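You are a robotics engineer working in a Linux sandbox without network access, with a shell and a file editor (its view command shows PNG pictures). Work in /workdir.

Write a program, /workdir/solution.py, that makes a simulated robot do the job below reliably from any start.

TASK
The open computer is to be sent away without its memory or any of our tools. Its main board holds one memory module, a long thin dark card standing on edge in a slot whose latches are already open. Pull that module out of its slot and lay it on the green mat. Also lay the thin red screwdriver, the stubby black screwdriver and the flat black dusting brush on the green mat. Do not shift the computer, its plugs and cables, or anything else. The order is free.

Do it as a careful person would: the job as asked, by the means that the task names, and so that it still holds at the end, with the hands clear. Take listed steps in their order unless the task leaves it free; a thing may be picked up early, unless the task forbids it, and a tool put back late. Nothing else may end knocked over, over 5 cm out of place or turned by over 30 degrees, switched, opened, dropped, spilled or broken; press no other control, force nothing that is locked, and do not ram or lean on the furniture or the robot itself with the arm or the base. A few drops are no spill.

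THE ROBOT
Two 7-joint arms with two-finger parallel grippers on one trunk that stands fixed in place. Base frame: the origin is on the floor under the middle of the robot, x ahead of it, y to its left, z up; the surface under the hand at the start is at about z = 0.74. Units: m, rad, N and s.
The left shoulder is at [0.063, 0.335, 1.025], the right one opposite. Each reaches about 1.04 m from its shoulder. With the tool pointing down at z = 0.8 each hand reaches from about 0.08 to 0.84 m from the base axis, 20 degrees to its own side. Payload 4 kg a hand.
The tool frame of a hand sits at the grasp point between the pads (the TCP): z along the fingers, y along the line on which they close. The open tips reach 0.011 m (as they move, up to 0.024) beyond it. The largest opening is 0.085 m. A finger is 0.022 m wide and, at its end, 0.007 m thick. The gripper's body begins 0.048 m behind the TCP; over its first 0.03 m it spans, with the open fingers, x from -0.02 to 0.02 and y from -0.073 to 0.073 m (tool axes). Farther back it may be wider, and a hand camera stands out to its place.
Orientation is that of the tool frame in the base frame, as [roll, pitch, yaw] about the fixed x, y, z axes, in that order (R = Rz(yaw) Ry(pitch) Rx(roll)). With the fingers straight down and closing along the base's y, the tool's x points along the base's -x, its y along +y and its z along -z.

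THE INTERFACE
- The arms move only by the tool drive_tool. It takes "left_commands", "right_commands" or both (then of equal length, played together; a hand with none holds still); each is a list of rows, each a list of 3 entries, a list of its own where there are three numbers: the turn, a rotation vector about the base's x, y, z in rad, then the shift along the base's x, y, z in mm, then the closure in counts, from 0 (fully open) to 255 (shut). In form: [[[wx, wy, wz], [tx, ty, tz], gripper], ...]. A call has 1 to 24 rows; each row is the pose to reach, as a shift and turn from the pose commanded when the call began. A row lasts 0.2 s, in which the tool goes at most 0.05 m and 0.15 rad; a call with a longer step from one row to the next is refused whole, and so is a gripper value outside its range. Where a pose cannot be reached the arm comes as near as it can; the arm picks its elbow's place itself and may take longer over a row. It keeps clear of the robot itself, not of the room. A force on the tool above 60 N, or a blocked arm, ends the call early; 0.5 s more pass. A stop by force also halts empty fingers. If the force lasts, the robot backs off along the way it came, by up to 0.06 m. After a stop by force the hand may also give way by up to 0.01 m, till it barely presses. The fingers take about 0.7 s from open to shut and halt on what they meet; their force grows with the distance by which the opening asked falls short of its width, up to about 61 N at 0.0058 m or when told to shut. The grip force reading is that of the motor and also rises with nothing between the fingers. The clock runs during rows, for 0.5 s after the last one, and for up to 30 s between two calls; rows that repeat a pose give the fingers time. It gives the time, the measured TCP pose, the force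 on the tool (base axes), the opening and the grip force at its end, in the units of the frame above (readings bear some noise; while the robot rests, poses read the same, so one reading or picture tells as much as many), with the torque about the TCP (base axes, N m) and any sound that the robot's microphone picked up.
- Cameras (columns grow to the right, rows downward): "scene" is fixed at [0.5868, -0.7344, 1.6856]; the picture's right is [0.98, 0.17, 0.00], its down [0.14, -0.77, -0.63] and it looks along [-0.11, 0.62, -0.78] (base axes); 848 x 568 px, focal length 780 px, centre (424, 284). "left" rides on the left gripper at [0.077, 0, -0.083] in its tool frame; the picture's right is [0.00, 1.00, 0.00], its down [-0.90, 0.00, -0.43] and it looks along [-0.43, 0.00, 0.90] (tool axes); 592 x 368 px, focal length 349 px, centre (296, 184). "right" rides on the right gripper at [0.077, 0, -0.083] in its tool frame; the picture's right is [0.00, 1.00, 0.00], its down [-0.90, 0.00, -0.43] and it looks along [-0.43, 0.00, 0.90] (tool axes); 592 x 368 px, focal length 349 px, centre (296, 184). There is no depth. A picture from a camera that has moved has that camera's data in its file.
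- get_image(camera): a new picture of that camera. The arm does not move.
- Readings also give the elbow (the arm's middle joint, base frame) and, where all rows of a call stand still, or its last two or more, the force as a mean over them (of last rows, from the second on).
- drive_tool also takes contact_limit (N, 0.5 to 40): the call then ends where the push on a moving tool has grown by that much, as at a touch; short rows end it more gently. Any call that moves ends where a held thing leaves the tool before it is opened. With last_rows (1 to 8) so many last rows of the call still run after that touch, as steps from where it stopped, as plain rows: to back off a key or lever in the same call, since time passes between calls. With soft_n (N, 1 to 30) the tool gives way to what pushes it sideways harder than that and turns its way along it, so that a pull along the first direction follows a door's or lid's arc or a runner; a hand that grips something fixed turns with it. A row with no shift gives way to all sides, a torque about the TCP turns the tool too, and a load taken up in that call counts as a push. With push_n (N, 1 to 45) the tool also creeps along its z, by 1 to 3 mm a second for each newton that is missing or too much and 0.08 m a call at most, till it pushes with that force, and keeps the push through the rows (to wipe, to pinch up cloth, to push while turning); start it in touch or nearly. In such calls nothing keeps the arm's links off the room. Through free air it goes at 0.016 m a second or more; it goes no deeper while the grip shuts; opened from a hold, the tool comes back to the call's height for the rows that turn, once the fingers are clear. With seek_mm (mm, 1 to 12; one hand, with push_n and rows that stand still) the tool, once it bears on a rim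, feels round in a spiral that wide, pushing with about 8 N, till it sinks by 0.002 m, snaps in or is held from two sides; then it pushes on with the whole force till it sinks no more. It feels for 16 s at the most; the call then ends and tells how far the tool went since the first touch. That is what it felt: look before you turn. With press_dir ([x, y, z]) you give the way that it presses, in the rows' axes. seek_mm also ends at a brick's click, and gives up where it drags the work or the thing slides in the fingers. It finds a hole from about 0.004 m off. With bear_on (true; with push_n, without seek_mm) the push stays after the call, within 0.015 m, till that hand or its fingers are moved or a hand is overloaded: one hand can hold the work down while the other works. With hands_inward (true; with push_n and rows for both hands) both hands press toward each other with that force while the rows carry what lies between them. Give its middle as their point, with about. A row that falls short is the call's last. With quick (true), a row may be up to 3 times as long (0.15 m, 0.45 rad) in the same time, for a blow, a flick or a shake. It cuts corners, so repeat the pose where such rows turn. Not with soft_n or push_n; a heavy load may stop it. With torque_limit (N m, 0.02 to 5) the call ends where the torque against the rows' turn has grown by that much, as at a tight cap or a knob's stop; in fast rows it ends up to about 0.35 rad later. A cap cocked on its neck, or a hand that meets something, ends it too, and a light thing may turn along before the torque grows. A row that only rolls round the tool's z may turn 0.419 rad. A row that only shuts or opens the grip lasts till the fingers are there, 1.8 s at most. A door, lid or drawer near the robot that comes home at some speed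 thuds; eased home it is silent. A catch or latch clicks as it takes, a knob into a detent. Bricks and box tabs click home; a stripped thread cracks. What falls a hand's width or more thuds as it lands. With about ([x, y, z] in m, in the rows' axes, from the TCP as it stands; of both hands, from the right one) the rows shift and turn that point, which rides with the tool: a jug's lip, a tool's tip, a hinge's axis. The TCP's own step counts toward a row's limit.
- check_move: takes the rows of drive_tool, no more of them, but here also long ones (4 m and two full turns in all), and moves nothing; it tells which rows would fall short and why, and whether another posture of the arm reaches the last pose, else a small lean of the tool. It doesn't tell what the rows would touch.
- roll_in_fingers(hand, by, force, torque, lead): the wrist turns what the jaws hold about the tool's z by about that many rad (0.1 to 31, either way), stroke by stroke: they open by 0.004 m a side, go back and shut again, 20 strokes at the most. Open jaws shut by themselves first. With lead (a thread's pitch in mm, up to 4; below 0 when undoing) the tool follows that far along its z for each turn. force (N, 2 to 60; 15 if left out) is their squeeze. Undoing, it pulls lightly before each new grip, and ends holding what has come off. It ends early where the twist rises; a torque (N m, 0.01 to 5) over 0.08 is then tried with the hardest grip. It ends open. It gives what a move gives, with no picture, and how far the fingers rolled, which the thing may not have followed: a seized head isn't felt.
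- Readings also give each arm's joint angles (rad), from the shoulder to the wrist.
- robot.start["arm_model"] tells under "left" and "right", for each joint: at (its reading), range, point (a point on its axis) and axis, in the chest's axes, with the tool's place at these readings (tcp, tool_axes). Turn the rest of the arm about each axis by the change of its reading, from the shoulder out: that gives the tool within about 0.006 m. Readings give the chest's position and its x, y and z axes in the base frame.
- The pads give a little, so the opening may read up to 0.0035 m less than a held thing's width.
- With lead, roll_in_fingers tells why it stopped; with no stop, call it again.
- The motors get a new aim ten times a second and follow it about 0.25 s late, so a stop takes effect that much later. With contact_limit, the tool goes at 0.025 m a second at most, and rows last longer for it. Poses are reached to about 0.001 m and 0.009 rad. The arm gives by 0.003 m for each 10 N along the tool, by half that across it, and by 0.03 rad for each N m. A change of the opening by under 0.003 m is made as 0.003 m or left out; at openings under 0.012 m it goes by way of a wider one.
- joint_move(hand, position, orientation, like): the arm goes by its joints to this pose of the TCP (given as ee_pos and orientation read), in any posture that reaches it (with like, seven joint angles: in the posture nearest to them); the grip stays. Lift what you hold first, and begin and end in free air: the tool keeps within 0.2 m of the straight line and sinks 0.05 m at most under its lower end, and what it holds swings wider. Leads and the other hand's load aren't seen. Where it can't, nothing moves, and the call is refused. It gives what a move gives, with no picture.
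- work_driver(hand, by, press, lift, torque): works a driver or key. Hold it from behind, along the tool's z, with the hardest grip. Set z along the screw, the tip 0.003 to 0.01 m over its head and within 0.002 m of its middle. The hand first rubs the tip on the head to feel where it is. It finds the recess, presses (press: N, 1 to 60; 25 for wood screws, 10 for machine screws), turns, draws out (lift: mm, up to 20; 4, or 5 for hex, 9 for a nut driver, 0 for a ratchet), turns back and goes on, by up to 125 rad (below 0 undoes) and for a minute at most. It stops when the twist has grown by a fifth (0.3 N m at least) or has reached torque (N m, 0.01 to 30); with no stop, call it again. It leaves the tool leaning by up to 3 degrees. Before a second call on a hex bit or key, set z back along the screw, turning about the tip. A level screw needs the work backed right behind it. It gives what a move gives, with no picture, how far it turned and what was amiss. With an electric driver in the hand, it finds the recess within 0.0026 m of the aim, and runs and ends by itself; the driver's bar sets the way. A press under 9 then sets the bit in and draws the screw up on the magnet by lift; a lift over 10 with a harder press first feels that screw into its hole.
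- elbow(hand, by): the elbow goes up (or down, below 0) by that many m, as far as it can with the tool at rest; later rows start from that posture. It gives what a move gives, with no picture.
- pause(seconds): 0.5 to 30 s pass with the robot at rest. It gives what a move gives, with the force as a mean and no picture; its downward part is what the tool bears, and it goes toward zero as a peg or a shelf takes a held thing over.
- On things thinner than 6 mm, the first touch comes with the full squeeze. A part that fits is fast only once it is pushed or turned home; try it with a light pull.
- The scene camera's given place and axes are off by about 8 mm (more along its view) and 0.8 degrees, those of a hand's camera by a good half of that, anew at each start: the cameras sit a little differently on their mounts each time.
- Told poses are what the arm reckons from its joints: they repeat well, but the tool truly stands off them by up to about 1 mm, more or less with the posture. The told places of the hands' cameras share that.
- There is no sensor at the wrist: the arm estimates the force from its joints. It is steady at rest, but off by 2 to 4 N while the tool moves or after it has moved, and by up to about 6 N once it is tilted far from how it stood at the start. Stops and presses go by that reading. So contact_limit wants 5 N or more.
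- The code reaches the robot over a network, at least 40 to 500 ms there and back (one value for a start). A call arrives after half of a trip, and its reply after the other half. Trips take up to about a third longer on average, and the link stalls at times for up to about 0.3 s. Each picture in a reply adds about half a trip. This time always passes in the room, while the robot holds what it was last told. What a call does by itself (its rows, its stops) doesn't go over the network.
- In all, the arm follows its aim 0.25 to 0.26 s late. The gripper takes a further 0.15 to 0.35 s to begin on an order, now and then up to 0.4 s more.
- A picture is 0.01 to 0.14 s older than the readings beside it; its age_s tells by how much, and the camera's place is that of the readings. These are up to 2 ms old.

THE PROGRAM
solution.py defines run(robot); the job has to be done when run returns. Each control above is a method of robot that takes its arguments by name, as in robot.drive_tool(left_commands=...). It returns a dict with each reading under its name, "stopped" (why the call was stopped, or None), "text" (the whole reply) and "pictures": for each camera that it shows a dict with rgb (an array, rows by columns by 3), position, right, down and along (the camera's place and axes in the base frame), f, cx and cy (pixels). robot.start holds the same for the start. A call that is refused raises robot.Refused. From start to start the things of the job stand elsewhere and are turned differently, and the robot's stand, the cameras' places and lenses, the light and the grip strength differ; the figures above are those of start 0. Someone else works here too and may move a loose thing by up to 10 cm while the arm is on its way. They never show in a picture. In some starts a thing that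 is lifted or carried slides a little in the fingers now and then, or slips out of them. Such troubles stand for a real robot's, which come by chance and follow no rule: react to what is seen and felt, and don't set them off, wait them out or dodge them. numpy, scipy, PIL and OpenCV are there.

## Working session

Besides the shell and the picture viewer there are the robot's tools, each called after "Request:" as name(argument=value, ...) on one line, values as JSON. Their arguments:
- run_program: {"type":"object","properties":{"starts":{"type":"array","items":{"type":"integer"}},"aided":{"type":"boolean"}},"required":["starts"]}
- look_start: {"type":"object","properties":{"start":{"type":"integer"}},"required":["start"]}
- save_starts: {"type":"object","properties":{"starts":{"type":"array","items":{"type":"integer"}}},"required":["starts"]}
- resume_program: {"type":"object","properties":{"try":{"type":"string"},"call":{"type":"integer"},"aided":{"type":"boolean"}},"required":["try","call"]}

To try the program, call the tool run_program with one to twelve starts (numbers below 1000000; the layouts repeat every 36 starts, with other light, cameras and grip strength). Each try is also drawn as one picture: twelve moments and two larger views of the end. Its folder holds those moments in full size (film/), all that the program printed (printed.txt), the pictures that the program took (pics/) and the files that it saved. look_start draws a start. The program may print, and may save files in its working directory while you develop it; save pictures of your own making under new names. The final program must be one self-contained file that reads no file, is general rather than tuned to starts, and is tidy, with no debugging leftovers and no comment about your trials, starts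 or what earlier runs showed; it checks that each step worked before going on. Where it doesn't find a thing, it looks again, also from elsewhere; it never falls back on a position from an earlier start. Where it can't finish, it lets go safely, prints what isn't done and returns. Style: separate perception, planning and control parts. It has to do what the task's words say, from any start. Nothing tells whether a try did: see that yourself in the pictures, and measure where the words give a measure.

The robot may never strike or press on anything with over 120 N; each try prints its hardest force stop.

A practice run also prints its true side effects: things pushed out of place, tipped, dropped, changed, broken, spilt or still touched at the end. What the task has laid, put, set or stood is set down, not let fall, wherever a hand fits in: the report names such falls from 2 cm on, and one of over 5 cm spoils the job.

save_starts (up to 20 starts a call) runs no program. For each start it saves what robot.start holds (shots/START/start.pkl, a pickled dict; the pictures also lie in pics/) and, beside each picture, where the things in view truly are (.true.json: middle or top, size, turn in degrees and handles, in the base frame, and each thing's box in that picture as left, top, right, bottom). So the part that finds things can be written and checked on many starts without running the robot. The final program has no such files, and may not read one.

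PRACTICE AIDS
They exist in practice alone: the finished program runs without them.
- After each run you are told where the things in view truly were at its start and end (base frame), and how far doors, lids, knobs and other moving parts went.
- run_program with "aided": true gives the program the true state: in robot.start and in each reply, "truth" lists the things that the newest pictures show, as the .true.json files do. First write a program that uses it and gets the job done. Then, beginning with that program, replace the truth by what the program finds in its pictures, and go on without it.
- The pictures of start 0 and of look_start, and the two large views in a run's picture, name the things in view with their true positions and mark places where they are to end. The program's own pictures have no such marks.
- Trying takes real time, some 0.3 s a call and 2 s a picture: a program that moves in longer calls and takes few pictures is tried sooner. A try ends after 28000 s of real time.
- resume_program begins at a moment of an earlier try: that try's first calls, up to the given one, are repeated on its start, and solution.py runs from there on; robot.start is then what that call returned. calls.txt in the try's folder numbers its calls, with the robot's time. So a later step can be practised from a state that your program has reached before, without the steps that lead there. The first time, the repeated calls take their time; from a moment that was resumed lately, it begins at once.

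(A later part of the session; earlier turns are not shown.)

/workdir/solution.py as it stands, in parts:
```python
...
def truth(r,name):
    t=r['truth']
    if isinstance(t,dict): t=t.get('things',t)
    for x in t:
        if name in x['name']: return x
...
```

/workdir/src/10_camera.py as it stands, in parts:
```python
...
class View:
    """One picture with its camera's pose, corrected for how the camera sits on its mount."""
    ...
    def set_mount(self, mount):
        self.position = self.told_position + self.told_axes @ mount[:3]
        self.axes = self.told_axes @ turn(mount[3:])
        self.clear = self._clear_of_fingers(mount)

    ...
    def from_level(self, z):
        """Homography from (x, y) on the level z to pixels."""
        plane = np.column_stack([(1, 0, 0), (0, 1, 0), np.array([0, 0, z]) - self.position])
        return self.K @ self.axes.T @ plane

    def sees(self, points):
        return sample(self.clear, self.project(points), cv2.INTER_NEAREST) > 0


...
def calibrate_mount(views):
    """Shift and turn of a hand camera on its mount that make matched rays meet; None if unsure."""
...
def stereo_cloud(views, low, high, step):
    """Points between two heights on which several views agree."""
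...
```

View /workdir/dev/a.png

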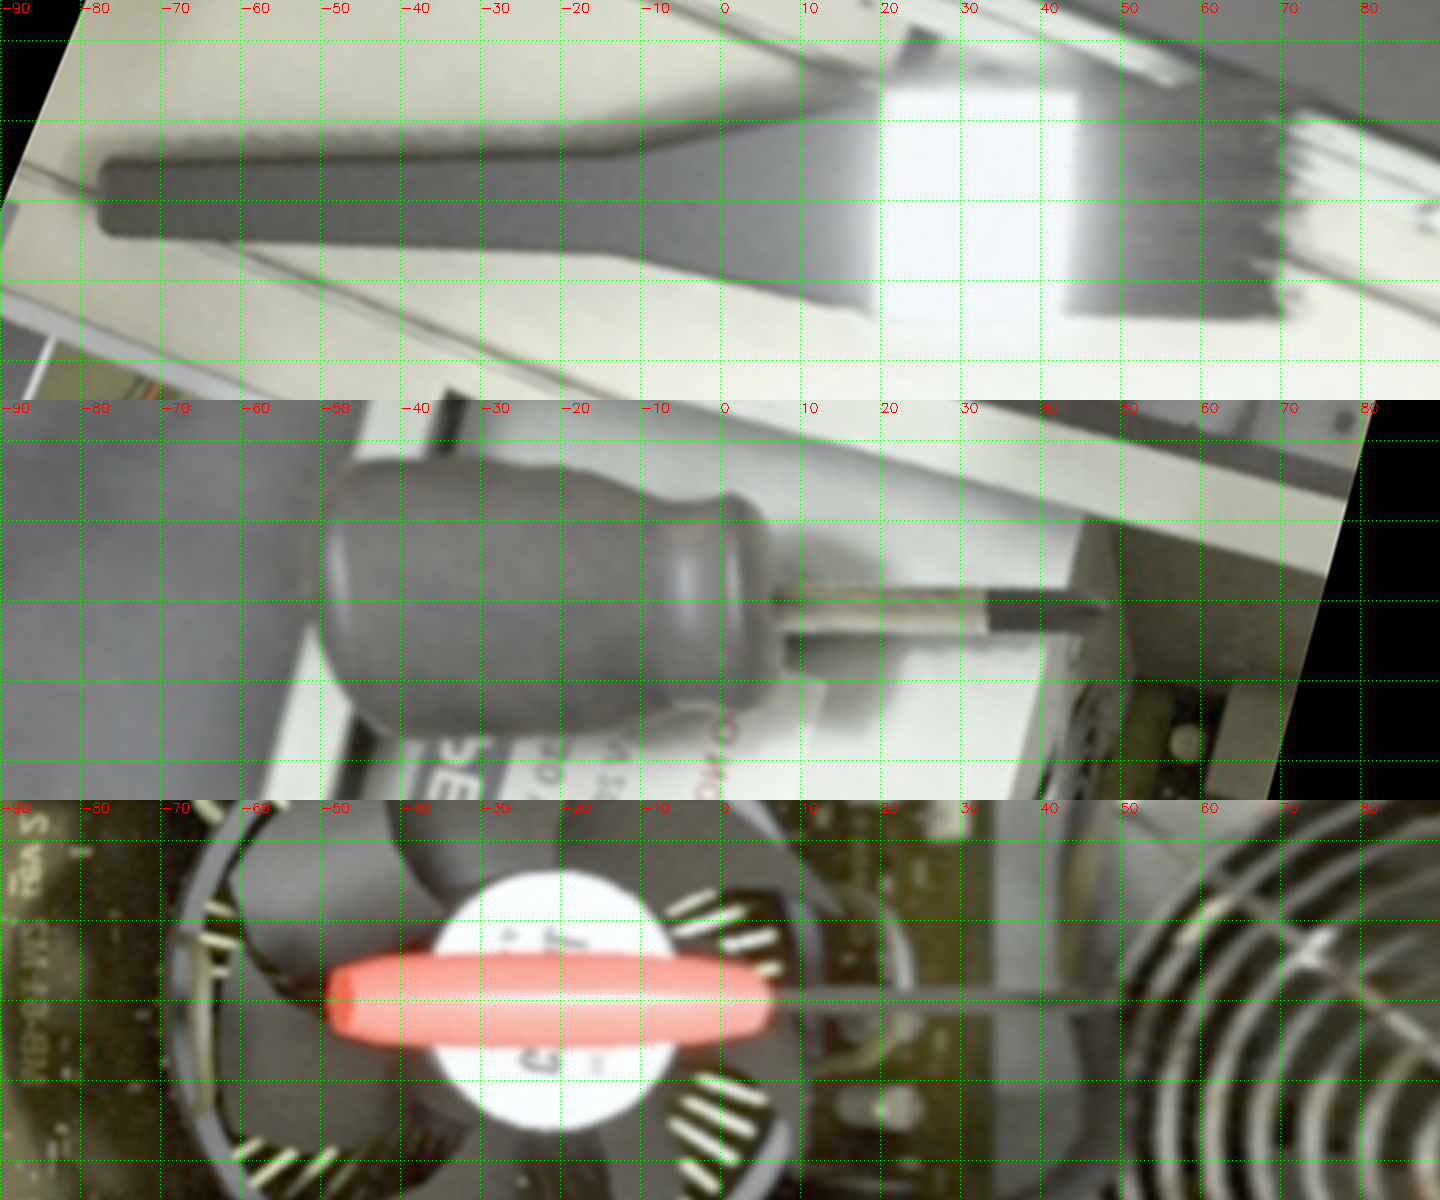

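View /workdir/dev/b.png

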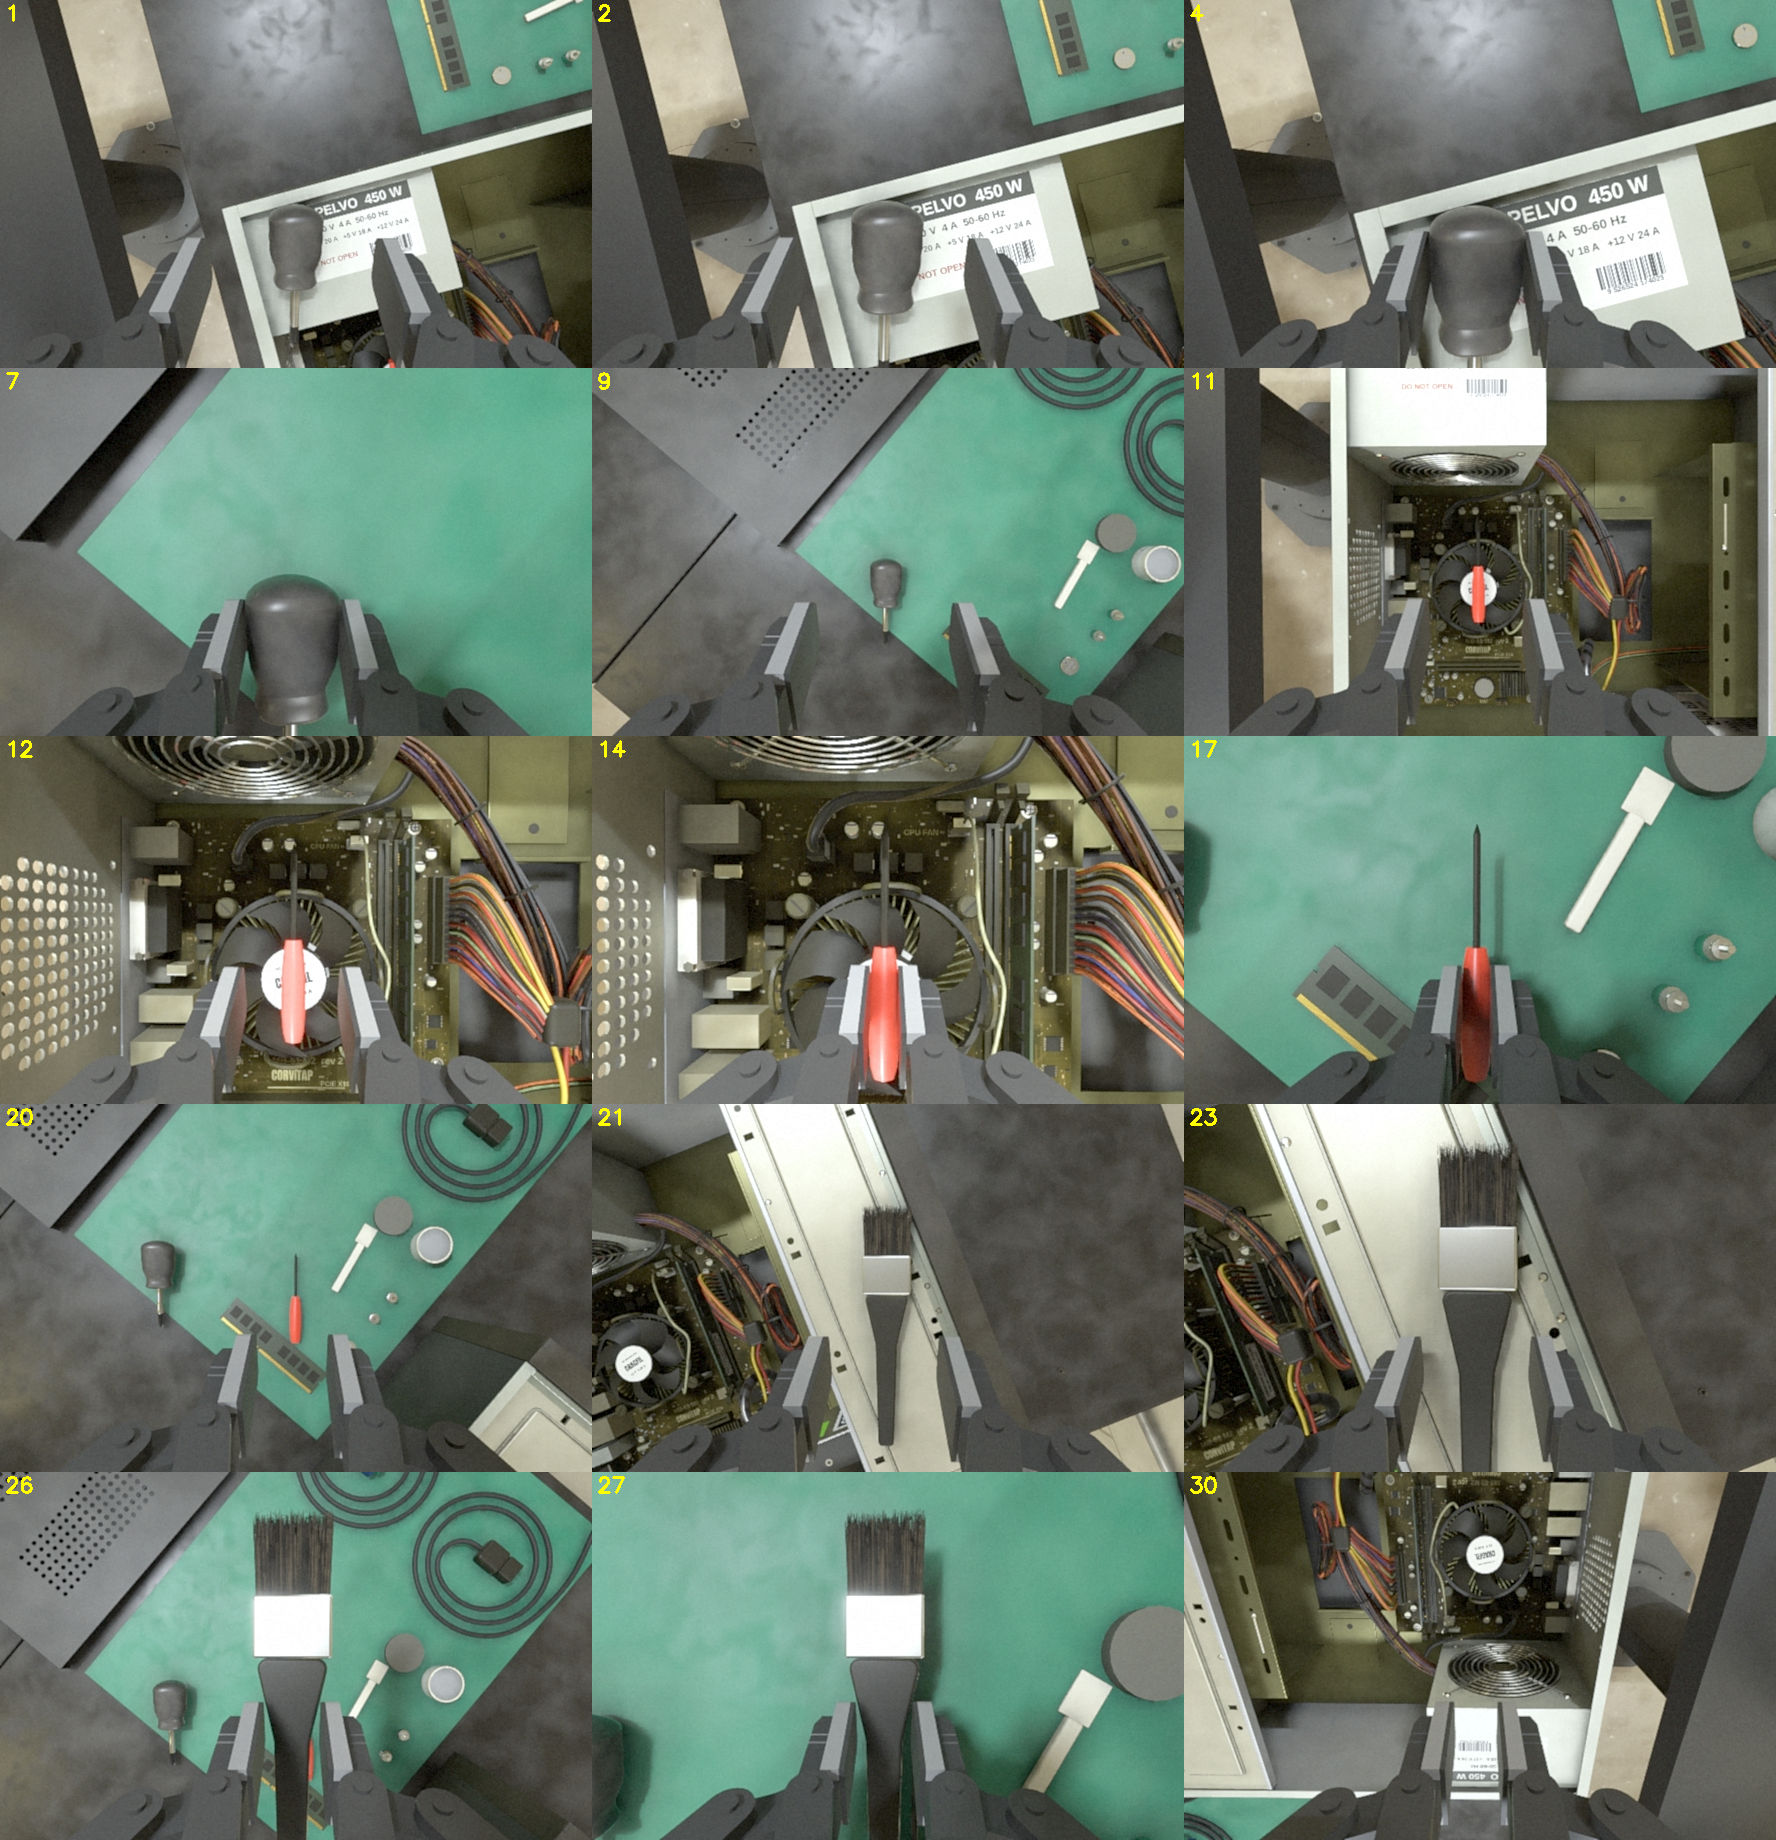

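```bash
cd /workdir; cat > src/00_head.py <<'E'
"""Take the memory module and three tools out of an open computer and lay them on the green mat.

Perception calibrates the hand cameras, maps the bench by stereo and fits the things' shapes to the
pictures.  Planning picks an arm, a grasp and a free place on the mat.  Control carries that out with
guarded moves and checks each step.  Units are m, rad and N, in the robot's base frame.
"""
import itertools
from collections import namedtuple

import cv2
import numpy as np
from numpy.linalg import norm
from scipy import ndimage, optimize
from scipy.spatial.transform import Rotation

# ======================================================================
# Geometry of the robot and of the things
# ======================================================================

UP = np.array([0.0, 0.0, 1.0])
BENCH_Z = 0.74
BENCH_AREA = ((0.12, 1.05), (-0.66, 0.60))
UPPER_ARM, FOREARM, WRIST_TO_TCP = 0.421, 0.314, 0.3095
FULL_OPENING = 0.085
CAMERA_AT = np.array([0.077, 0.0, -0.083])
CAMERA_AXES = np.column_stack([(0, 1, 0), (-0.9028, 0, -0.43), (-0.43, 0, 0.9028)])
HAND_BOXES = [((-0.040, 0.040), (-0.045, 0.045), (-0.300, -0.078)),
              ((-0.066, -0.040), (-0.022, 0.022), (-0.125, -0.072)),
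              ((0.040, 0.106), (-0.022, 0.022), (-0.120, -0.070)),
              ((0.040, 0.104), (-0.048, 0.048), (-0.170, -0.120))]


def unit(vectors):
    return vectors / np.maximum(norm(vectors, axis=-1, keepdims=True), 1e-12)


def turn(vector):
    return Rotation.from_rotvec(np.array(vector, float)).as_matrix()


def wrap(angle):
    return (angle + np.pi) % (2 * np.pi) - np.pi


def bearing(vector):
    return np.arctan2(vector[..., 1], vector[..., 0])


def level(heading):
    return np.array([np.cos(heading), np.sin(heading), 0.0])


class Pose(namedtuple("Pose", "position axes")):
    """A frame.  A thing's axes run along it, across its width and through its thickness."""

    def out(self, points):
        return self.position + points @ self.axes.T

    def into(self, points):
        return (points - self.position) @ self.axes

    def shifted(self, by):
        return Pose(self.position + by, self.axes)

    def at_height(self, z):
        return self.shifted((z - self.position[2]) * UP)


def hand_axes(heading, pitch=0.0, roll=0.0):
    """Tool axes: fingers down and the camera towards the heading, then rolled about x and pitched about y."""
    return turn(heading * UP) @ np.diag([1.0, -1.0, -1.0]) @ turn((roll, 0, 0)) @ turn((0, pitch, 0))


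def tip_reach(opening):
    """How far the fingertips stand out beyond the grasp point at this opening."""
    return np.sqrt(0.0572 ** 2 - (opening / 2 - 0.0055) ** 2) - 0.0328


def finger_boxes(opening):
    """Both fingers with their links, as (x, y, z) ranges in the tool frame."""
    half, tip = opening / 2, tip_reach(opening)
    one = [((-0.011, 0.011), (half, half + 0.007), (tip - 0.038, tip)),
           ((-0.009, 0.009), (half, half + 0.013), (tip - 0.038, tip - 0.005)),
           ((-0.018, 0.018), (half, half + 0.024), (tip - 0.055, tip - 0.038)),
           ((-0.019, 0.019), (half, half + 0.036), (tip - 0.065, tip - 0.046)),
           ((-0.020, 0.020), (half, min(half + 0.052, 0.073)), (tip - 0.075, tip - 0.058)),
           ((-0.020, 0.020), (0.0, 0.073), (-0.080, -0.048))]
    return one + [(x, (-y[1], -y[0]), z) for x, y, z in one]


class Shape:
    """A long thing: its half width along its length, and where and how wide it is gripped (in mm)."""

    def __init__(self, name, profile, thickness, grips):
        self.name = name
        self.stations, self.half_widths = np.array(profile, float).T / 1000
        self.round = thickness is None
        self.thickness = 2 * self.half_widths.max() if self.round else thickness / 1000
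        self.grips = np.array(grips, float) / 1000

    def half_width(self, station):
        return np.interp(station, self.stations, self.half_widths)

    def half_thickness(self, station):
        return self.half_width(station) if self.round else np.full_like(station, self.thickness / 2)

    def holds(self, points, margin):
        """Which points, given in the thing's frame, lie in it."""
        along, across, through = np.abs(points[:, 0]), np.abs(points[:, 1]), np.abs(points[:, 2])
        return ((along < self.stations[-1] + margin) & (across < self.half_width(points[:, 0]) + margin)
                & (through < self.half_thickness(points[:, 0]) + margin))

    def body(self, spacing=0.005):
        """Points that fill the thing, in its own frame."""
        along = np.arange(self.stations[0], self.stations[-1] + spacing / 2, spacing)
        shares = np.linspace(-1, 1, 3 + int(2 * self.half_widths.max() / spacing))
        return np.concatenate([np.column_stack([along, a * self.half_width(along), b * self.half_thickness(along)])
                               for a in shares for b in (-1, 1)])


STUBBY = Shape("stubby black screwdriver",
               [(-47.5, 10), (-45, 14.5), (-40, 17), (-25, 17.3), (-15, 15.5), (-6, 12.5), (0, 13.3), (4, 11),
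                (4.5, 3), (42, 3), (47.5, 1)], None, [(-26, 35), (-32, 35), (-20, 35)])
RED = Shape("thin red screwdriver",
            [(-47.5, 4), (-40, 5.5), (-22, 6), (-2, 5.2), (6, 3.2), (6.5, 1.5), (47.5, 1.3)], None,
            [(-19, 12), (-13, 12), (-26, 12), (-34, 12), (-6, 12)])
BRUSH = Shape("dusting brush",
              [(-77.5, 4.7), (-12, 6.2), (18.5, 13.3), (19, 14.5), (77.5, 14.8)], 8,
              [(30, 30), (4, 22), (-26, 12), (-42, 12)])
MODULE = Shape("memory module", [(-66.5, 15), (66.5, 15)], 3.2,
               [(0, 30)] + [(sign * offset, 30) for offset in (6, 12, 18, 24, 30, 40) for sign in (1, -1)])


E
cat > src/20_maps.py <<'E'
# ======================================================================
# Perception: the bench and the mat
# ======================================================================

class Grid:
    """Square cells over a piece of the bench; rows run along y and columns along x."""

    def __init__(self, area, cell):
        self.origin, self.cell = np.array([area[0][0], area[1][0]]), cell
        self.size = tuple(int((high - low) / cell) + 1 for low, high in area)
        self.shape = self.size[::-1]

    def cells(self, points):
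        columns, rows = np.moveaxis(np.rint((points[..., :2] - self.origin) / self.cell).astype(int), -1, 0)
        return np.clip(rows, 0, self.shape[0] - 1), np.clip(columns, 0, self.shape[1] - 1)

    def points(self, rows, columns, z):
        x, y = self.origin[0] + self.cell * columns, self.origin[1] + self.cell * rows
        return np.stack([x, y, z + np.zeros_like(x)], axis=-1)

    def rectify(self, view, image, z):
        """One of a view's images as it would look from straight above if all lay at the height z."""
        to_level = np.array([[self.cell, 0, self.origin[0]], [0, self.cell, self.origin[1]], [0, 0, 1]])
        return cv2.warpPerspective(image, view.from_level(z) @ to_level, self.size,
                                   flags=cv2.INTER_LINEAR | cv2.WARP_INVERSE_MAP)


class Relief:
    """The surfaces that stereo has found on the bench, as a point cloud."""
    GRID = Grid(BENCH_AREA, 0.002)

    def __init__(self):
        self.cloud = np.zeros((0, 3))

    def update(self, views, low, high, step):
        """Replace what these views look at by what they show now, and return that."""
        fresh = without_strays(stereo_cloud(views, low, high, step))
        covered = sum(view.sees(self.cloud).astype(int) for view in views) >= 3
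        covered &= self.cloud[:, 2] < high - 2 * step
        self.cloud = np.concatenate([self.cloud[~covered], fresh])
        return fresh

    def remove(self, shape, pose):
        self.cloud = self.cloud[~shape.holds(pose.into(self.cloud), 0.005)]

    def add(self, shape, pose):
        self.cloud = np.concatenate([self.cloud, pose.out(shape.body(0.002))])

    def heights(self):
        tops = np.full(self.GRID.shape, BENCH_Z, np.float32)
        np.maximum.at(tops, self.GRID.cells(self.cloud), self.cloud[:, 2].astype(np.float32))
        return ndimage.grey_closing(tops, size=3)


def without_strays(cloud, cell=0.003, least=60):
    """The cloud within the bench's area, without small detached clumps."""
    (x_low, x_high), (y_low, y_high) = BENCH_AREA
    cloud = cloud[((cloud[:, :2] > (x_low, y_low)) & (cloud[:, :2] < (x_high, y_high))).all(axis=1)]
    if not len(cloud):
        return cloud
    index = ((cloud - cloud.min(axis=0)) / cell).astype(int)
    filled = np.zeros(index.max(axis=0) + 1, bool)
    filled[tuple(index.T)] = True
    clump = ndimage.label(filled, np.ones((3, 3, 3)))[0][tuple(index.T)]
    return cloud[np.bincount(clump)[clump] >= least]


def greenness(view):
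    red, green, blue = np.moveaxis(view.tone, 2, 0)
    return (((green - red) > 0.13 * green + 0.01) & (green > blue)).astype(np.float32)


class Mat:
    """The green mat: its extent, and how far each spot of it is from its edge and from what lies on it."""
    GRID = Grid(BENCH_AREA, 0.002)
    TOP = BENCH_Z + 0.002

    def __init__(self):
        self.bare = np.zeros(self.GRID.shape, bool)
        self.extent = np.zeros(self.GRID.shape, np.uint8)

    def update(self, views):
        seen = sum(self.GRID.rectify(v, v.clear.astype(np.float32), self.TOP) for v in views)
        green = sum(self.GRID.rectify(v, greenness(v) * v.clear, self.TOP) for v in views)
        self.bare = np.where(seen > 1.5, green > 0.6 * seen, self.bare)
        patches, count = ndimage.label(ndimage.binary_opening(self.bare, iterations=2))
        if count:
            rows, columns = np.nonzero(patches == 1 + np.bincount(patches.ravel())[1:].argmax())
            cv2.fillConvexPoly(self.extent, cv2.convexHull(np.column_stack([columns, rows]).astype(np.int32)), 1)

    def cover(self, shape, pose):
        self.bare[self.GRID.cells(pose.out(shape.body(0.002)))] = False

    def room(self):
        return ndimage.distance_transform_edt(self.bare & (self.extent > 0)) * self.GRID.cell

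    def bears(self, shape, pose):
        """Whether the thing lies flat and wholly on the mat."""
        body = pose.out(shape.body())
        low = (pose.position[2] if shape.round else body[:, 2].max()) < self.TOP + shape.thickness / 2 + 0.012
        return bool(low and self.extent[self.GRID.cells(body)].all())


E
cat > src/40_plan.py <<'E'
# ======================================================================
# Planning
# ======================================================================

Grasp = namedtuple("Grasp", "cost pose pitch width opening by_faces")
Plan = namedtuple("Plan", "cost side grasp release laid")
LAY_OVER = np.radians(45)


def heading_and_lean(axes):
    """Tool axes split into the heading of an upright hand and the rotation vector that leans it."""
    lean = unit(np.cross(-UP, axes[:, 2])) * np.arccos(np.clip(-axes[2, 2], -1, 1))
    return bearing(turn(-lean) @ axes[:, 0]), lean


class Reach:
    """What an arm can do with its elbow up."""
    LONGEST, SHORTEST, WRIST_BEND, WRIST_TWIST = 0.718, 0.29, 1.95, np.radians(145)

    def __init__(self, shoulder):
        self.shoulder = shoulder

    def joints(self, positions, axes):
        """The places of the elbow and the wrist."""
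        wrist = positions - WRIST_TO_TCP * axes[:, 2]
        span = norm(wrist - self.shoulder, axis=-1, keepdims=True)
        out = (wrist - self.shoulder) / span
        along = np.minimum((span ** 2 + UPPER_ARM ** 2 - FOREARM ** 2) / (2 * span), UPPER_ARM)
        rise = unit(UP - out * out[..., 2:]) * np.sqrt(UPPER_ARM ** 2 - along ** 2)
        return self.shoulder + out * along + rise, wrist

    def twist(self, positions, axes):
        """The hand's heading against the arm's: it cannot pass half a turn."""
        return wrap(heading_and_lean(axes)[0] - bearing(self.joints(positions, axes)[1] - self.shoulder))

    def allows(self, positions, axes):
        elbow, wrist = self.joints(positions, axes)
        span = norm(wrist - self.shoulder, axis=-1)
        return ((span < self.LONGEST) & (span > self.SHORTEST) & (wrist[..., 0] > self.shoulder[0] + 0.12)
                & (unit(wrist - elbow) @ axes[:, 2] > np.cos(self.WRIST_BEND))
                & (np.abs(self.twist(positions, axes)) < self.WRIST_TWIST))

    def between(self, start, goal, step):
        """Poses along a straight line, turning the way that the wrist allows."""
        (heading, lean), (goal_heading, goal_lean) = heading_and_lean(start.axes), heading_and_lean(goal.axes)
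        twist = self.twist(*goal) - self.twist(*start)
        swing = twist + wrap(goal_heading - heading - twist)
        count = max(norm(goal.position - start.position) / step, (abs(swing) + norm(goal_lean - lean)) / 0.13)
        return [Pose(start.position + t * (goal.position - start.position),
                     turn(lean + t * (goal_lean - lean)) @ hand_axes(heading + t * swing))
                for t in np.linspace(0, 1, int(count) + 2)[1:]]


def viewpoint(camera_position, heading, pitch):
    axes = hand_axes(heading, pitch)
    return Pose(camera_position - axes @ CAMERA_AT, axes)


def hand_points(opening):
    """Points on the hand's surface in the tool frame, close together on the fingertips."""
    points = []
    for box in finger_boxes(opening) + HAND_BOXES:
        spacing = 0.003 if box[2][1] > 0 else 0.007 if box[2][0] > -0.1 else 0.012
        ticks = [np.linspace(low, high, int((high - low) / spacing) + 2) for low, high in box]
        block = np.stack(np.meshgrid(*ticks, indexing="ij"), axis=-1)
        skin = np.zeros(block.shape[:3], bool)
        skin[:, :, -1] = skin[[0, -1], ::2, ::2] = skin[::2, [0, -1], ::2] = True
        points.append(block[skin])
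    return np.concatenate(points)


class Planner:
    """Chooses grasps, places and ways from the relief and the mat as they are known now."""

    def __init__(self, relief, mat, reaches):
        self.reaches = reaches
        self.grid = relief.GRID
        self.heights = relief.heights()
        self.near = [ndimage.maximum_filter(self.heights, size) for size in (1, 3, 7)]
        self.under_arm = ndimage.maximum_filter(self.heights, 45)
        self.room = mat.room()

    def crowding(self, points):
        """How much of these points lies in, or close beside, what stands on the bench."""
        cells = self.grid.cells(points)
        depths = [np.clip((heights[cells] - points[..., 2] - 0.003) / 0.005, 0, 1) for heights in self.near]
        return (0.2 * depths[0] + 0.05 * depths[1] + 0.01 * depths[2]).sum(axis=-1)

    def arm_fits(self, side, positions, axes):
        reach = self.reaches[side]
        elbow, wrist = reach.joints(positions, axes)
        links = np.stack([elbow + t * (wrist - elbow) for t in np.linspace(0, 1, 5)])
        clear = (links[..., 2] - self.under_arm[self.grid.cells(links)] > 0.075).all(axis=0)
        return reach.allows(positions, axes) & clear

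    def top_near(self, start, goal, radius):
        """The height of the highest thing within a radius of a straight way."""
        rows, columns = self.grid.cells(np.array([start, goal]))
        way = np.zeros(self.grid.shape, np.uint8)
        cv2.line(way, (columns[0], rows[0]), (columns[1], rows[1]), 1, int(2 * radius / self.grid.cell))
        return float(self.heights[way > 0].max())

    def grasps(self, shape, thing):
        """Ways to take the thing, the best first."""
        along, across, through = thing.axes.T
        by_faces = not shape.round and abs(through[2]) < abs(across[2])
        closing = unit(np.cross(UP, along)) if shape.round else through if by_faces else across
        rolls = np.radians((0, -15, 15, -30, 30) if shape.round else (0,))
        options = []
        for station, width in shape.grips:
            height = 2 * shape.half_width(station) if by_faces else shape.thickness
            width = shape.thickness if by_faces else width
            sink = height / 2 - min(height, 0.015 if by_faces else 0.028)
            for slack, slack_cost in ((0.007, 0.0),) if by_faces else ((0.018, 0.0), (0.009, 0.6)):
                points = hand_points(width + slack)
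                for x, roll, pitch in itertools.product((along, -along), rolls, np.radians(np.arange(-45, 46, 5))):
                    y = closing if np.cross(x, closing)[2] < 0 else -closing
                    square = np.column_stack([x, y, np.cross(x, y)]) @ turn((roll, 0, 0))
                    axes = square @ turn((0, pitch, 0))
                    lean = norm(heading_and_lean(axes)[1])
                    if lean > np.radians(52):
                        continue
                    tips = thing.position + station * along - square[:, 2] * (sink + 0.011 * abs(np.sin(pitch)))
                    pose = Pose(tips - axes[:, 2] * tip_reach(width), axes)
                    cost = (self.crowding(pose.out(points)) + slack_cost + 40 * abs(station - shape.grips[0, 0])
                            + 3 * abs(pitch) + 2 * lean)
                    options.append(Grasp(cost, pose, pitch, width, width + slack, by_faces))
        return sorted(options, key=lambda grasp: grasp.cost)

    def release(self, side, shape, thing, grasp, travel_z):
        """The best place on the mat for a thing held so: cost, the hand's pose and the thing's; or None."""
        rows, columns = np.nonzero(self.room[::4, ::4] > 0.012)
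        spots = self.grid.points(4 * rows, 4 * columns, Mat.TOP)
        held = grasp.pose.into(thing.out(shape.body(0.008)))
        middle = grasp.pose.into(thing.position)
        hand = hand_points(grasp.opening)[::5]
        others = [reach.shoulder for name, reach in self.reaches.items() if name != side]
        best = None
        for heading, roll in itertools.product(np.radians(np.arange(-180, 180, 15)),
                                               (LAY_OVER, -LAY_OVER) if grasp.by_faces else (0.0,)):
            axes = hand_axes(heading, grasp.pitch, roll)
            offset = -(axes @ middle) * (1, 1, 0) - (held @ axes[2]).min() * UP
            positions = spots + offset
            above = positions * (1, 1, 0) + travel_z * UP
            fits = self.arm_fits(side, positions, axes) & self.reaches[side].allows(above, axes)
            if not fits.any():
                continue
            flat = turn(bearing(axes @ grasp.pose.axes.T @ thing.axes[:, 0]) * UP)
            around = offset + hand @ axes.T
            footprint = np.concatenate([shape.body(0.008) @ flat.T, around[around[:, 2] < 0.02]])
            room = self.room[self.grid.cells(spots[fits, None] + footprint[:len(held)])].min(axis=1)
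            finger_room = self.room[self.grid.cells(spots[fits, None] + footprint)].min(axis=1)
            cost = (60 * np.maximum(0.025 - room, 0) + 60 * np.maximum(0.012 - finger_room, 0) + 1e3 * (room < 0.007)
                    + 5 * self.crowding(spots[fits, None] + around)
                    + 0.15 * np.abs(self.reaches[side].twist(positions[fits], axes) - self.reaches[side].twist(*grasp.pose))
                    + 2 * norm(spots[fits] - self.reaches[side].shoulder, axis=1)
                    - 2 * norm(spots[fits] - others[0], axis=1))
            k = cost.argmin()
            if cost[k] < 20 and (best is None or cost[k] < best[0]):
                best = (cost[k], Pose(positions[fits][k], axes), Pose(spots[fits][k] + shape.thickness / 2 * UP, flat))
        return best

    def plan(self, shape, thing, sides):
        """The best way for one of these arms to bring the thing to the mat, or None."""
        grasps = self.grasps(shape, thing)
        travel_z = self.top_near(thing.position, thing.position, 0.2) + 0.07
        best = None
        for side in sides:
            tried = set()
            for grasp in grasps:
                if grasp.cost > 25 or len(tried) > 11 or (best and grasp.cost > best.cost + 0.6):
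                    break
                kind = (round(grasp.pitch, 2), grasp.pose.axes[:, 0] @ thing.axes[:, 0] > 0)
                ends = np.array([grasp.pose.position, grasp.pose.at_height(travel_z).position])
                if kind in tried or not self.arm_fits(side, ends, grasp.pose.axes).all():
                    continue
                tried.add(kind)
                release = self.release(side, shape, thing, grasp, Mat.TOP + 0.1)
                if release and (best is None or grasp.cost + release[0] < best.cost):
                    best = Plan(grasp.cost + release[0], side, grasp, *release[1:])
        return best


E
cat > src/50_arm.py <<'E'
# ======================================================================
# Control: one arm
# ======================================================================

class Arm:
    """Moves one arm, works its gripper and takes its camera's pictures."""

    def __init__(self, robot, side):
        self.robot, self.side = robot, side
        self.reading = robot.start
        self.aim = self.pose
        self.closure = self.counts(self.opening)
        self.mount = np.zeros(6)
        shoulder = np.array(robot.start["arm_model"][side]["point"][1]) + robot.start["chest position"]
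        self.reach = Reach(shoulder)
        self.outward = np.sign(shoulder[1])

    def read(self, name):
        return np.array(self.reading[f"{self.side}_{name}"], float)

    @property
    def pose(self):
        return Pose(self.read("ee_pos"), Rotation.from_euler("xyz", self.read("orientation")).as_matrix())

    @property
    def opening(self):
        return float(self.read("opening"))

    @staticmethod
    def counts(opening):
        return int(np.clip(round(255 * (1 - opening / FULL_OPENING)), 0, 255))

    def drive(self, poses, **options):
        """Play poses as rows; returns why the robot stopped short, or None."""
        for first in range(0, len(poses), 24):
            part = poses[first:first + 24]
            rows = [[Rotation.from_matrix(pose.axes @ self.aim.axes.T).as_rotvec().tolist(),
                     (1000 * (pose.position - self.aim.position)).tolist(), self.closure] for pose in part]
            self.reading = self.robot.drive_tool(**{f"{self.side}_commands": rows}, **options)
            self.aim = part[-1]
            loaded = norm(self.read("ft_force")) > 7
            if self.reading["stopped"] or (norm(self.pose.position - self.aim.position) > 0.003 and not loaded):
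                self.aim = self.pose
                return self.reading["stopped"] or "fell short"
            if not loaded:
                drift = Rotation.from_matrix(self.pose.axes @ self.aim.axes.T).as_rotvec()
                self.aim = Pose(0.6 * self.aim.position + 0.4 * self.pose.position, turn(0.4 * drift) @ self.aim.axes)
        return None

    def move(self, *goals, step=0.04, **options):
        poses = []
        for start, goal in zip((self.aim,) + goals, goals):
            poses += self.reach.between(start, goal, step)
        return self.drive(poses, **options)

    def touch(self, goal, force=6):
        """Go slowly towards a pose; True if something was met on the way."""
        return self.move(goal, step=0.004, contact_limit=force) is not None

    def set_opening(self, opening):
        if self.counts(opening) != self.closure:
            self.closure = self.counts(opening)
            self.drive([self.aim] * 2)

    def raise_elbow(self):
        sag = self.reach.joints(*self.pose)[0][2] - self.read("elbow")[2]
        if sag > 0.02:
            self.reading = self.robot.elbow(hand=self.side, by=float(sag))

    def unfold(self, pose):
        """Go to a pose by the joints, into the plain posture with the elbow up."""
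        swing = -self.outward * bearing(pose.position - self.reach.shoulder)
        like = [float(swing), 0.1, 0.0, 1.5, 0.0, 1.5, float(-self.outward * self.reach.twist(*pose))]
        self.reading = self.robot.joint_move(hand=self.side, position=pose.position.tolist(), like=like,
                                             orientation=Rotation.from_matrix(pose.axes).as_euler("xyz").tolist())
        self.aim = self.pose

    def look(self):
        return View(self.robot.get_image(camera=self.side)["pictures"][self.side], self.opening, self.mount)


E
cat > dev/spy.py <<'E'


# ---- development wrapper: logs calls and saves pictures
import pickle, time, traceback
class Spy:
    def __init__(s,r): s.r=r; s.start=r.start; s.Refused=r.Refused; s.pics=[]; s.last=r.start; s.truth={t['name']:t for t in r.start.get('truth',[])}; s.log=open('log.txt','w'); s.tag=''
    def say(s,*a): print(*a,file=s.log); s.log.flush()
    def __getattr__(s,n):
        def f(**k):
            try: r=getattr(s.r,n)(**k)
            except s.Refused as e: s.say('REFUSED',n,e); raise
            if n=='get_image':
                c=k['camera']; p=dict(r['pictures'][c]); p['cam']=c; p['opening']=s.last.get(c+'_opening'); p['truth']=r.get('truth'); p['tag']=s.tag
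                p['rgb']=cv2.imencode('.png',p['rgb'])[1]; s.pics.append(p); s.say('  pic',len(s.pics)-1,c)
                for t in r.get('truth') or []:
                    o=s.truth.get(t['name'])
                    if any(w in t['name'] for w in('four giga','screwdriver','brush')) and (o is None or norm(np.array(o['centre'])-t['centre'])>0.0015 or abs(o['tilt']-t['tilt'])>1): s.say('    TRUTH',t['name'],t['centre'],t['yaw'],t['tilt'],t['foot_top_z'])
                    s.truth[t['name']]=t
            elif n!='check_move':
                s.last=r; h=k.get('hand') or ('left' if 'left_commands' in k else 'right')
                ex={a:b for a,b in r.items() if not a.startswith(('left_','right_','chest','stopped')) and 'joints allow' not in a and a not in('text','time','truth','pictures')}
                s.say(' ',r['time'],n[:5],h[0],r[h+'_ee_pos'],'F',r[h+'_ft_force'],'op',r[h+'_opening'],r[h+'_gripper_force'],'q',np.round(r[h+'_joint angles'],1).tolist(),{a:b for a,b in k.items() if a in('contact_limit','by','push_n','soft_n')} or '',(r['stopped'] or '')[:70],ex or '')
            return r
        return f
_run=run
def run(robot):
    global print, SPY
    SPY=s=Spy(robot); _p=__builtins__['print'] if isinstance(__builtins__,dict) else __builtins__.print
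    def print(*a,**k):
        _p(*a,**k)
        if 'file' not in k: _p('>>',*a,file=s.log)
    t=time.process_time()
    try: _run(s)
    finally: pickle.dump(s.pics,open('pics.pkl','wb')); s.say('cpu',time.process_time()-t)
E
cat > dev/aided.py <<'E'
KEY={STUBBY:'stubby screwdriver',RED:'small red screwdriver',BRUSH:'dusting brush',MODULE:'four gigabyte memory module'}
def true_pose(robot,shape):
    t=robot.truth[KEY[shape]]; y=np.radians(t['yaw']+(90 if shape in(RED,MODULE) else 0))
    R=turn(y*UP)
    if shape is MODULE and t['tilt']<45: R=R@turn((np.pi/2,0,0))
    return Pose(np.array(t['centre']),R)
SURVEY=[(0.36,0.30,1.27,-80,15),(0.46,0.34,1.26,-40,25),(0.58,0.30,1.24,0,20),(0.62,0.18,1.22,0,30),(0.50,0.20,1.15,40,10),(0.47,0.10,1.26,-40,25),(0.36,0.16,1.22,70,25)]
def park_pose(a): return Pose(np.array([0.33,a.outward*0.55,1.12]),hand_axes(a.outward*0.6))
def survey(a):
    V=[]
    for x,y,z,h,p in SURVEY:
        q=viewpoint(np.array([x,y*a.outward,z]),np.radians(h)*a.outward,np.radians(p))
        if not a.reach.allows(*q): print('survey pose not allowed',x,y)
        a.move(q); V.append(a.look())
    return V
def close(a,c,z):
    V=[]
    h=bearing(c-a.reach.shoulder)
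    for d in [(-1,-1),(1,-1),(1,1),(-1,1)]:
        for p in (20,30,40,50):
            q=viewpoint(np.array([c[0]+0.025*d[0],c[1]+0.025*d[1],z]),h,np.radians(p))
            if a.reach.allows(*q): break
        a.move(q); V.append(a.look())
    return V
def run(robot):
    arms={s:Arm(robot,s) for s in('left','right')}
    relief=Relief(); mat=Mat()
    for a in arms.values(): a.unfold(park_pose(a))
    for a in arms.values():
        robot.tag='survey'; V=survey(a); a.mount=calibrate_mount(V); print(a.side,(a.mount*1000).round(1))
        for v in V: v.set_mount(a.mount)
        relief.update(V,0.725,0.96,0.004); mat.update(V); a.move(park_pose(a))
    active=None
    def use(a):
        nonlocal active
        if active is not None and active is not a: active.move(active.aim.at_height(max(1.03,active.aim.position[2])),park_pose(active))
        active=a
    for shape in (BRUSH,STUBBY,RED,MODULE):
      for attempt in range(4):
        robot.say('=====',shape.name)
        robot.tag='scene'; robot.get_image(camera='scene')
        th=true_pose(robot,shape); a=arms['right' if th.position[1]<0 else 'left']; use(a)
        a.move(a.aim.at_height(max(1.0,a.aim.position[2]))); a.set_opening(0.085)
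        robot.tag='close '+shape.name; V=close(a,th.position,max(1.08,th.position[2]+0.21)); relief.update(V,0.73,0.945,0.0025)
        th=true_pose(robot,shape); relief.remove(shape,th)
        t=robot.truth[KEY[shape]]
        if attempt and (th.position[2]<0.7 or t['foot_top_z'][1]-t['foot_top_z'][0]>(0.032 if shape is MODULE else shape.thickness*1.5+0.002) or shape is MODULE and 10<t['tilt']<80): print(shape.name,'lies awkwardly',t); break
        pl=Planner(relief,mat,{s:x.reach for s,x in arms.items()}); plan=pl.plan(shape,th,list(arms))
        if plan is None: print('no plan',shape.name,[round(g.cost,1) for g in pl.grasps(shape,th)[:5]]); break
        g=plan.grasp; a=arms[plan.side]; use(a)
        robot.say('plan',plan.side,round(plan.cost,2),round(g.cost,2),'pitch',np.degrees(g.pitch).round(),th.into(g.pose.position).round(3),g.opening,plan.laid.position.round(3),np.degrees(bearing(plan.laid.axes[:,0])).round())
        robot.tag='pick '+shape.name
        a.closure=a.counts(g.opening); a.move(g.pose.at_height(0.99)); a.raise_elbow(); a.move(g.pose.shifted(0.04*UP)); a.look()
        if norm(true_pose(robot,shape).position-th.position)>0.003: print(shape.name,'MOVED',th.position,true_pose(robot,shape).position); continue
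        if a.touch(g.pose.shifted(-0.002*UP*(shape.thickness<0.02 and not g.by_faces))): a.move(a.aim.shifted((0.0005+tip_reach(g.width)-tip_reach(g.opening))*UP))
        robot.say('depth short',(a.pose.position-g.pose.position).round(4))
        a.set_opening(0); a.look()
        top=pl.top_near(g.pose.position,plan.release.position,0.1)+0.075
        def lost(why,stage):
            if a.opening<0.0015:
                p=a.pose.position; robot.pause(seconds=1.5); a.look(); robot.get_image(camera='scene'); t=robot.truth[KEY[shape]]
                print('LOST',shape.name,stage,'hand moved',(p-g.pose.position).round(3),'now',t['centre'],t['yaw'],t['tilt'],t['foot_top_z'],'by',(t['centre']-th.position).round(3)); return True
            if why: print('stop',stage,why)
        if lost(a.move(a.aim.shifted(0.03*UP),step=0.003),'pull'): continue
        a.look()
        if lost(a.move(a.aim.at_height(top),step=0.02),'lift'): continue
        a.look()
        if lost(a.move(plan.release.at_height(top),step=0.025),'carry'): continue
        a.raise_elbow(); a.look()
        if lost(a.move(plan.release.shifted(0.025*UP),step=0.025),'lower'): continue
        a.look(); a.touch(plan.release.shifted(-0.008*UP)); robot.say('touch at',(a.pose.position-plan.release.position).round(4)); a.look()
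        a.set_opening(a.opening+0.009 if g.by_faces else g.opening)
        if g.by_faces: a.look(); a.move(a.aim.shifted(-0.025*unit(a.aim.axes[:,1]*(1,1,0))*np.sign(a.aim.axes[2,1])+0.002*UP),step=0.003)
        a.move(a.aim.shifted(0.08*UP)); robot.tag='laid '+shape.name; a.look()
        th=true_pose(robot,shape); mat.cover(shape,plan.laid); relief.add(shape,plan.laid); print('laid',shape.name,plan.side,(th.position-plan.laid.position).round(3),robot.truth[KEY[shape]]['tilt'])
        break
    use(None)
E
cat src/00_head.py src/10_camera.py src/20_maps.py src/40_plan.py src/50_arm.py dev/aided.py dev/spy.py > solution.py; python3 -c "import solution"
```

```text
(no output)
```

Request:
run_program(starts=[1], aided=true)

```text
start 1: the program ran to its end; ended at 324 s after 160 calls; force stops 0; side effects: none; picture: runs/004_start1/film.png
truly, at the start (base frame, m): four gigabyte memory module middle [0.461, -0.214, 0.773], turned 0.0 degrees; green antistatic mat top [0.66, 0.22, 0.742], turned 0.0 degrees; small red screwdriver middle [0.395, -0.208, 0.807], turned 0.0 degrees; dusting brush middle [0.617, -0.149, 0.907], turned 95.0 degrees; stubby screwdriver middle [0.37, -0.057, 0.911], turned 21.0 degrees; wrist strap clip middle [0.282, -0.335, 0.86], turned -180.0 degrees; power supply fan middle [0.375, -0.102, 0.822], turned to 0.0 degrees (shut 0.0, open 360.0); power supply rocker switch middle [0.297, -0.074, 0.806], turned to -11.0 degrees (shut -11.0, open 11.0); cooler fan middle [0.395, -0.225, 0.794], turned to -0.0 degrees (shut 0.0, open 360.0); upper rear twist pin of the cooler middle [0.358, -0.188, 0.785], turned to 0.0 degrees (shut 0.0, open 90.0); lower rear twist pin of the cooler middle [0.358, -0.262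, 0.785], turned to 0.0 degrees (shut 0.0, open 90.0); fan lead middle [0.436, -0.208, 0.793]; yellow and orange power wires middle [0.495, -0.192, 0.81]; yellow and red power wires middle [0.494, -0.199, 0.808]; processor power lead middle [0.406, -0.137, 0.784]; yellow and black power wires middle [0.495, -0.195, 0.808]
truly, at the end (base frame, m): four gigabyte memory module middle [0.733, 0.178, 0.744], turned 164.0 degrees; green antistatic mat top [0.66, 0.22, 0.742], turned 0.0 degrees; small red screwdriver middle [0.753, 0.263, 0.747], turned 30.0 degrees; dusting brush middle [0.593, 0.259, 0.746], turned 135.0 degrees; stubby screwdriver middle [0.68, 0.284, 0.758], turned 60.0 degrees; wrist strap clip middle [0.282, -0.335, 0.86], turned -179.0 degrees; coiled wrist strap cord middle [0.334, -0.431, 0.756]; buckle and stud of the wrist strap middle [0.428, -0.446, 0.751], turned 0.0 degrees; antistatic wrist band middle [0.465, -0.446, 0.751], its own corners [[0.435, -0.449, 0.741], [0.435, -0.443, 0.741], [0.435, -0.443, 0.761], [0.435, -0.449, 0.761]], 20% lying open; wrapped sata cable middle [0.504, -0.324, 0.816]; yellow disk power wires middle [0.507, -0.308, 0.821]; red disk power wires middle [0.51, -0.308, 0.816]; lower rear twist pin of the cooler middle [0.358, -0.262, 0.785], turned to 0.0 degrees (shut 0.0, open 90.0)
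truly, parts that move: power supply fan turns from 0 (shut) to 360 (open) degrees: 0 at the start, 0 to 0 on the way, -0 at the end; power supply rocker switch turns from -11 (shut) to 11 (open) degrees: -11 at the start, -11 to -11 on the way, -11 at the end; cooler fan turns from 0 (shut) to 360 (open) degrees: -0 at the start, -0.7 to 1.2 on the way, -0.7 at the end; upper rear twist pin of the cooler turns from 0 (shut) to 90 (open) degrees: 0 at the start, 0 to 0 on the way, 0 at the end; lower rear twist pin of the cooler turns from 0 (shut) to 90 (open) degrees: 0 at the start, 0 to 0 on the way, 0 at the end; lower front twist pin of the cooler turns from 0 (shut) to 90 (open) degrees: 0 at the start, 0 to 0 on the way, 0 at the end; upper front twist pin of the cooler turns from 0 (shut) to 90 (open) degrees: -0 at the start, -0 to -0 on the way, -0 at the end; catch of the main power plug turns from 0 (shut) to 16 (open) degrees: -0 at the start, -0 to -0 on the way, -0 at the end
left [-7.2 -1.  -6.   8.5  0.6 -6.2]
right [ 3.3  1.3 -5.4  5.3  0.9  6.6]
laid dusting brush left [ 0.001 -0.001  0.   ] 0
laid stubby black screwdriver left [ 0.    -0.    -0.001] 0
stop carry fell short
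laid thin red screwdriver left [ 0.001  0.003 -0.001] 0
laid memory module left [-0.003 -0.002  0.   ] 90
```

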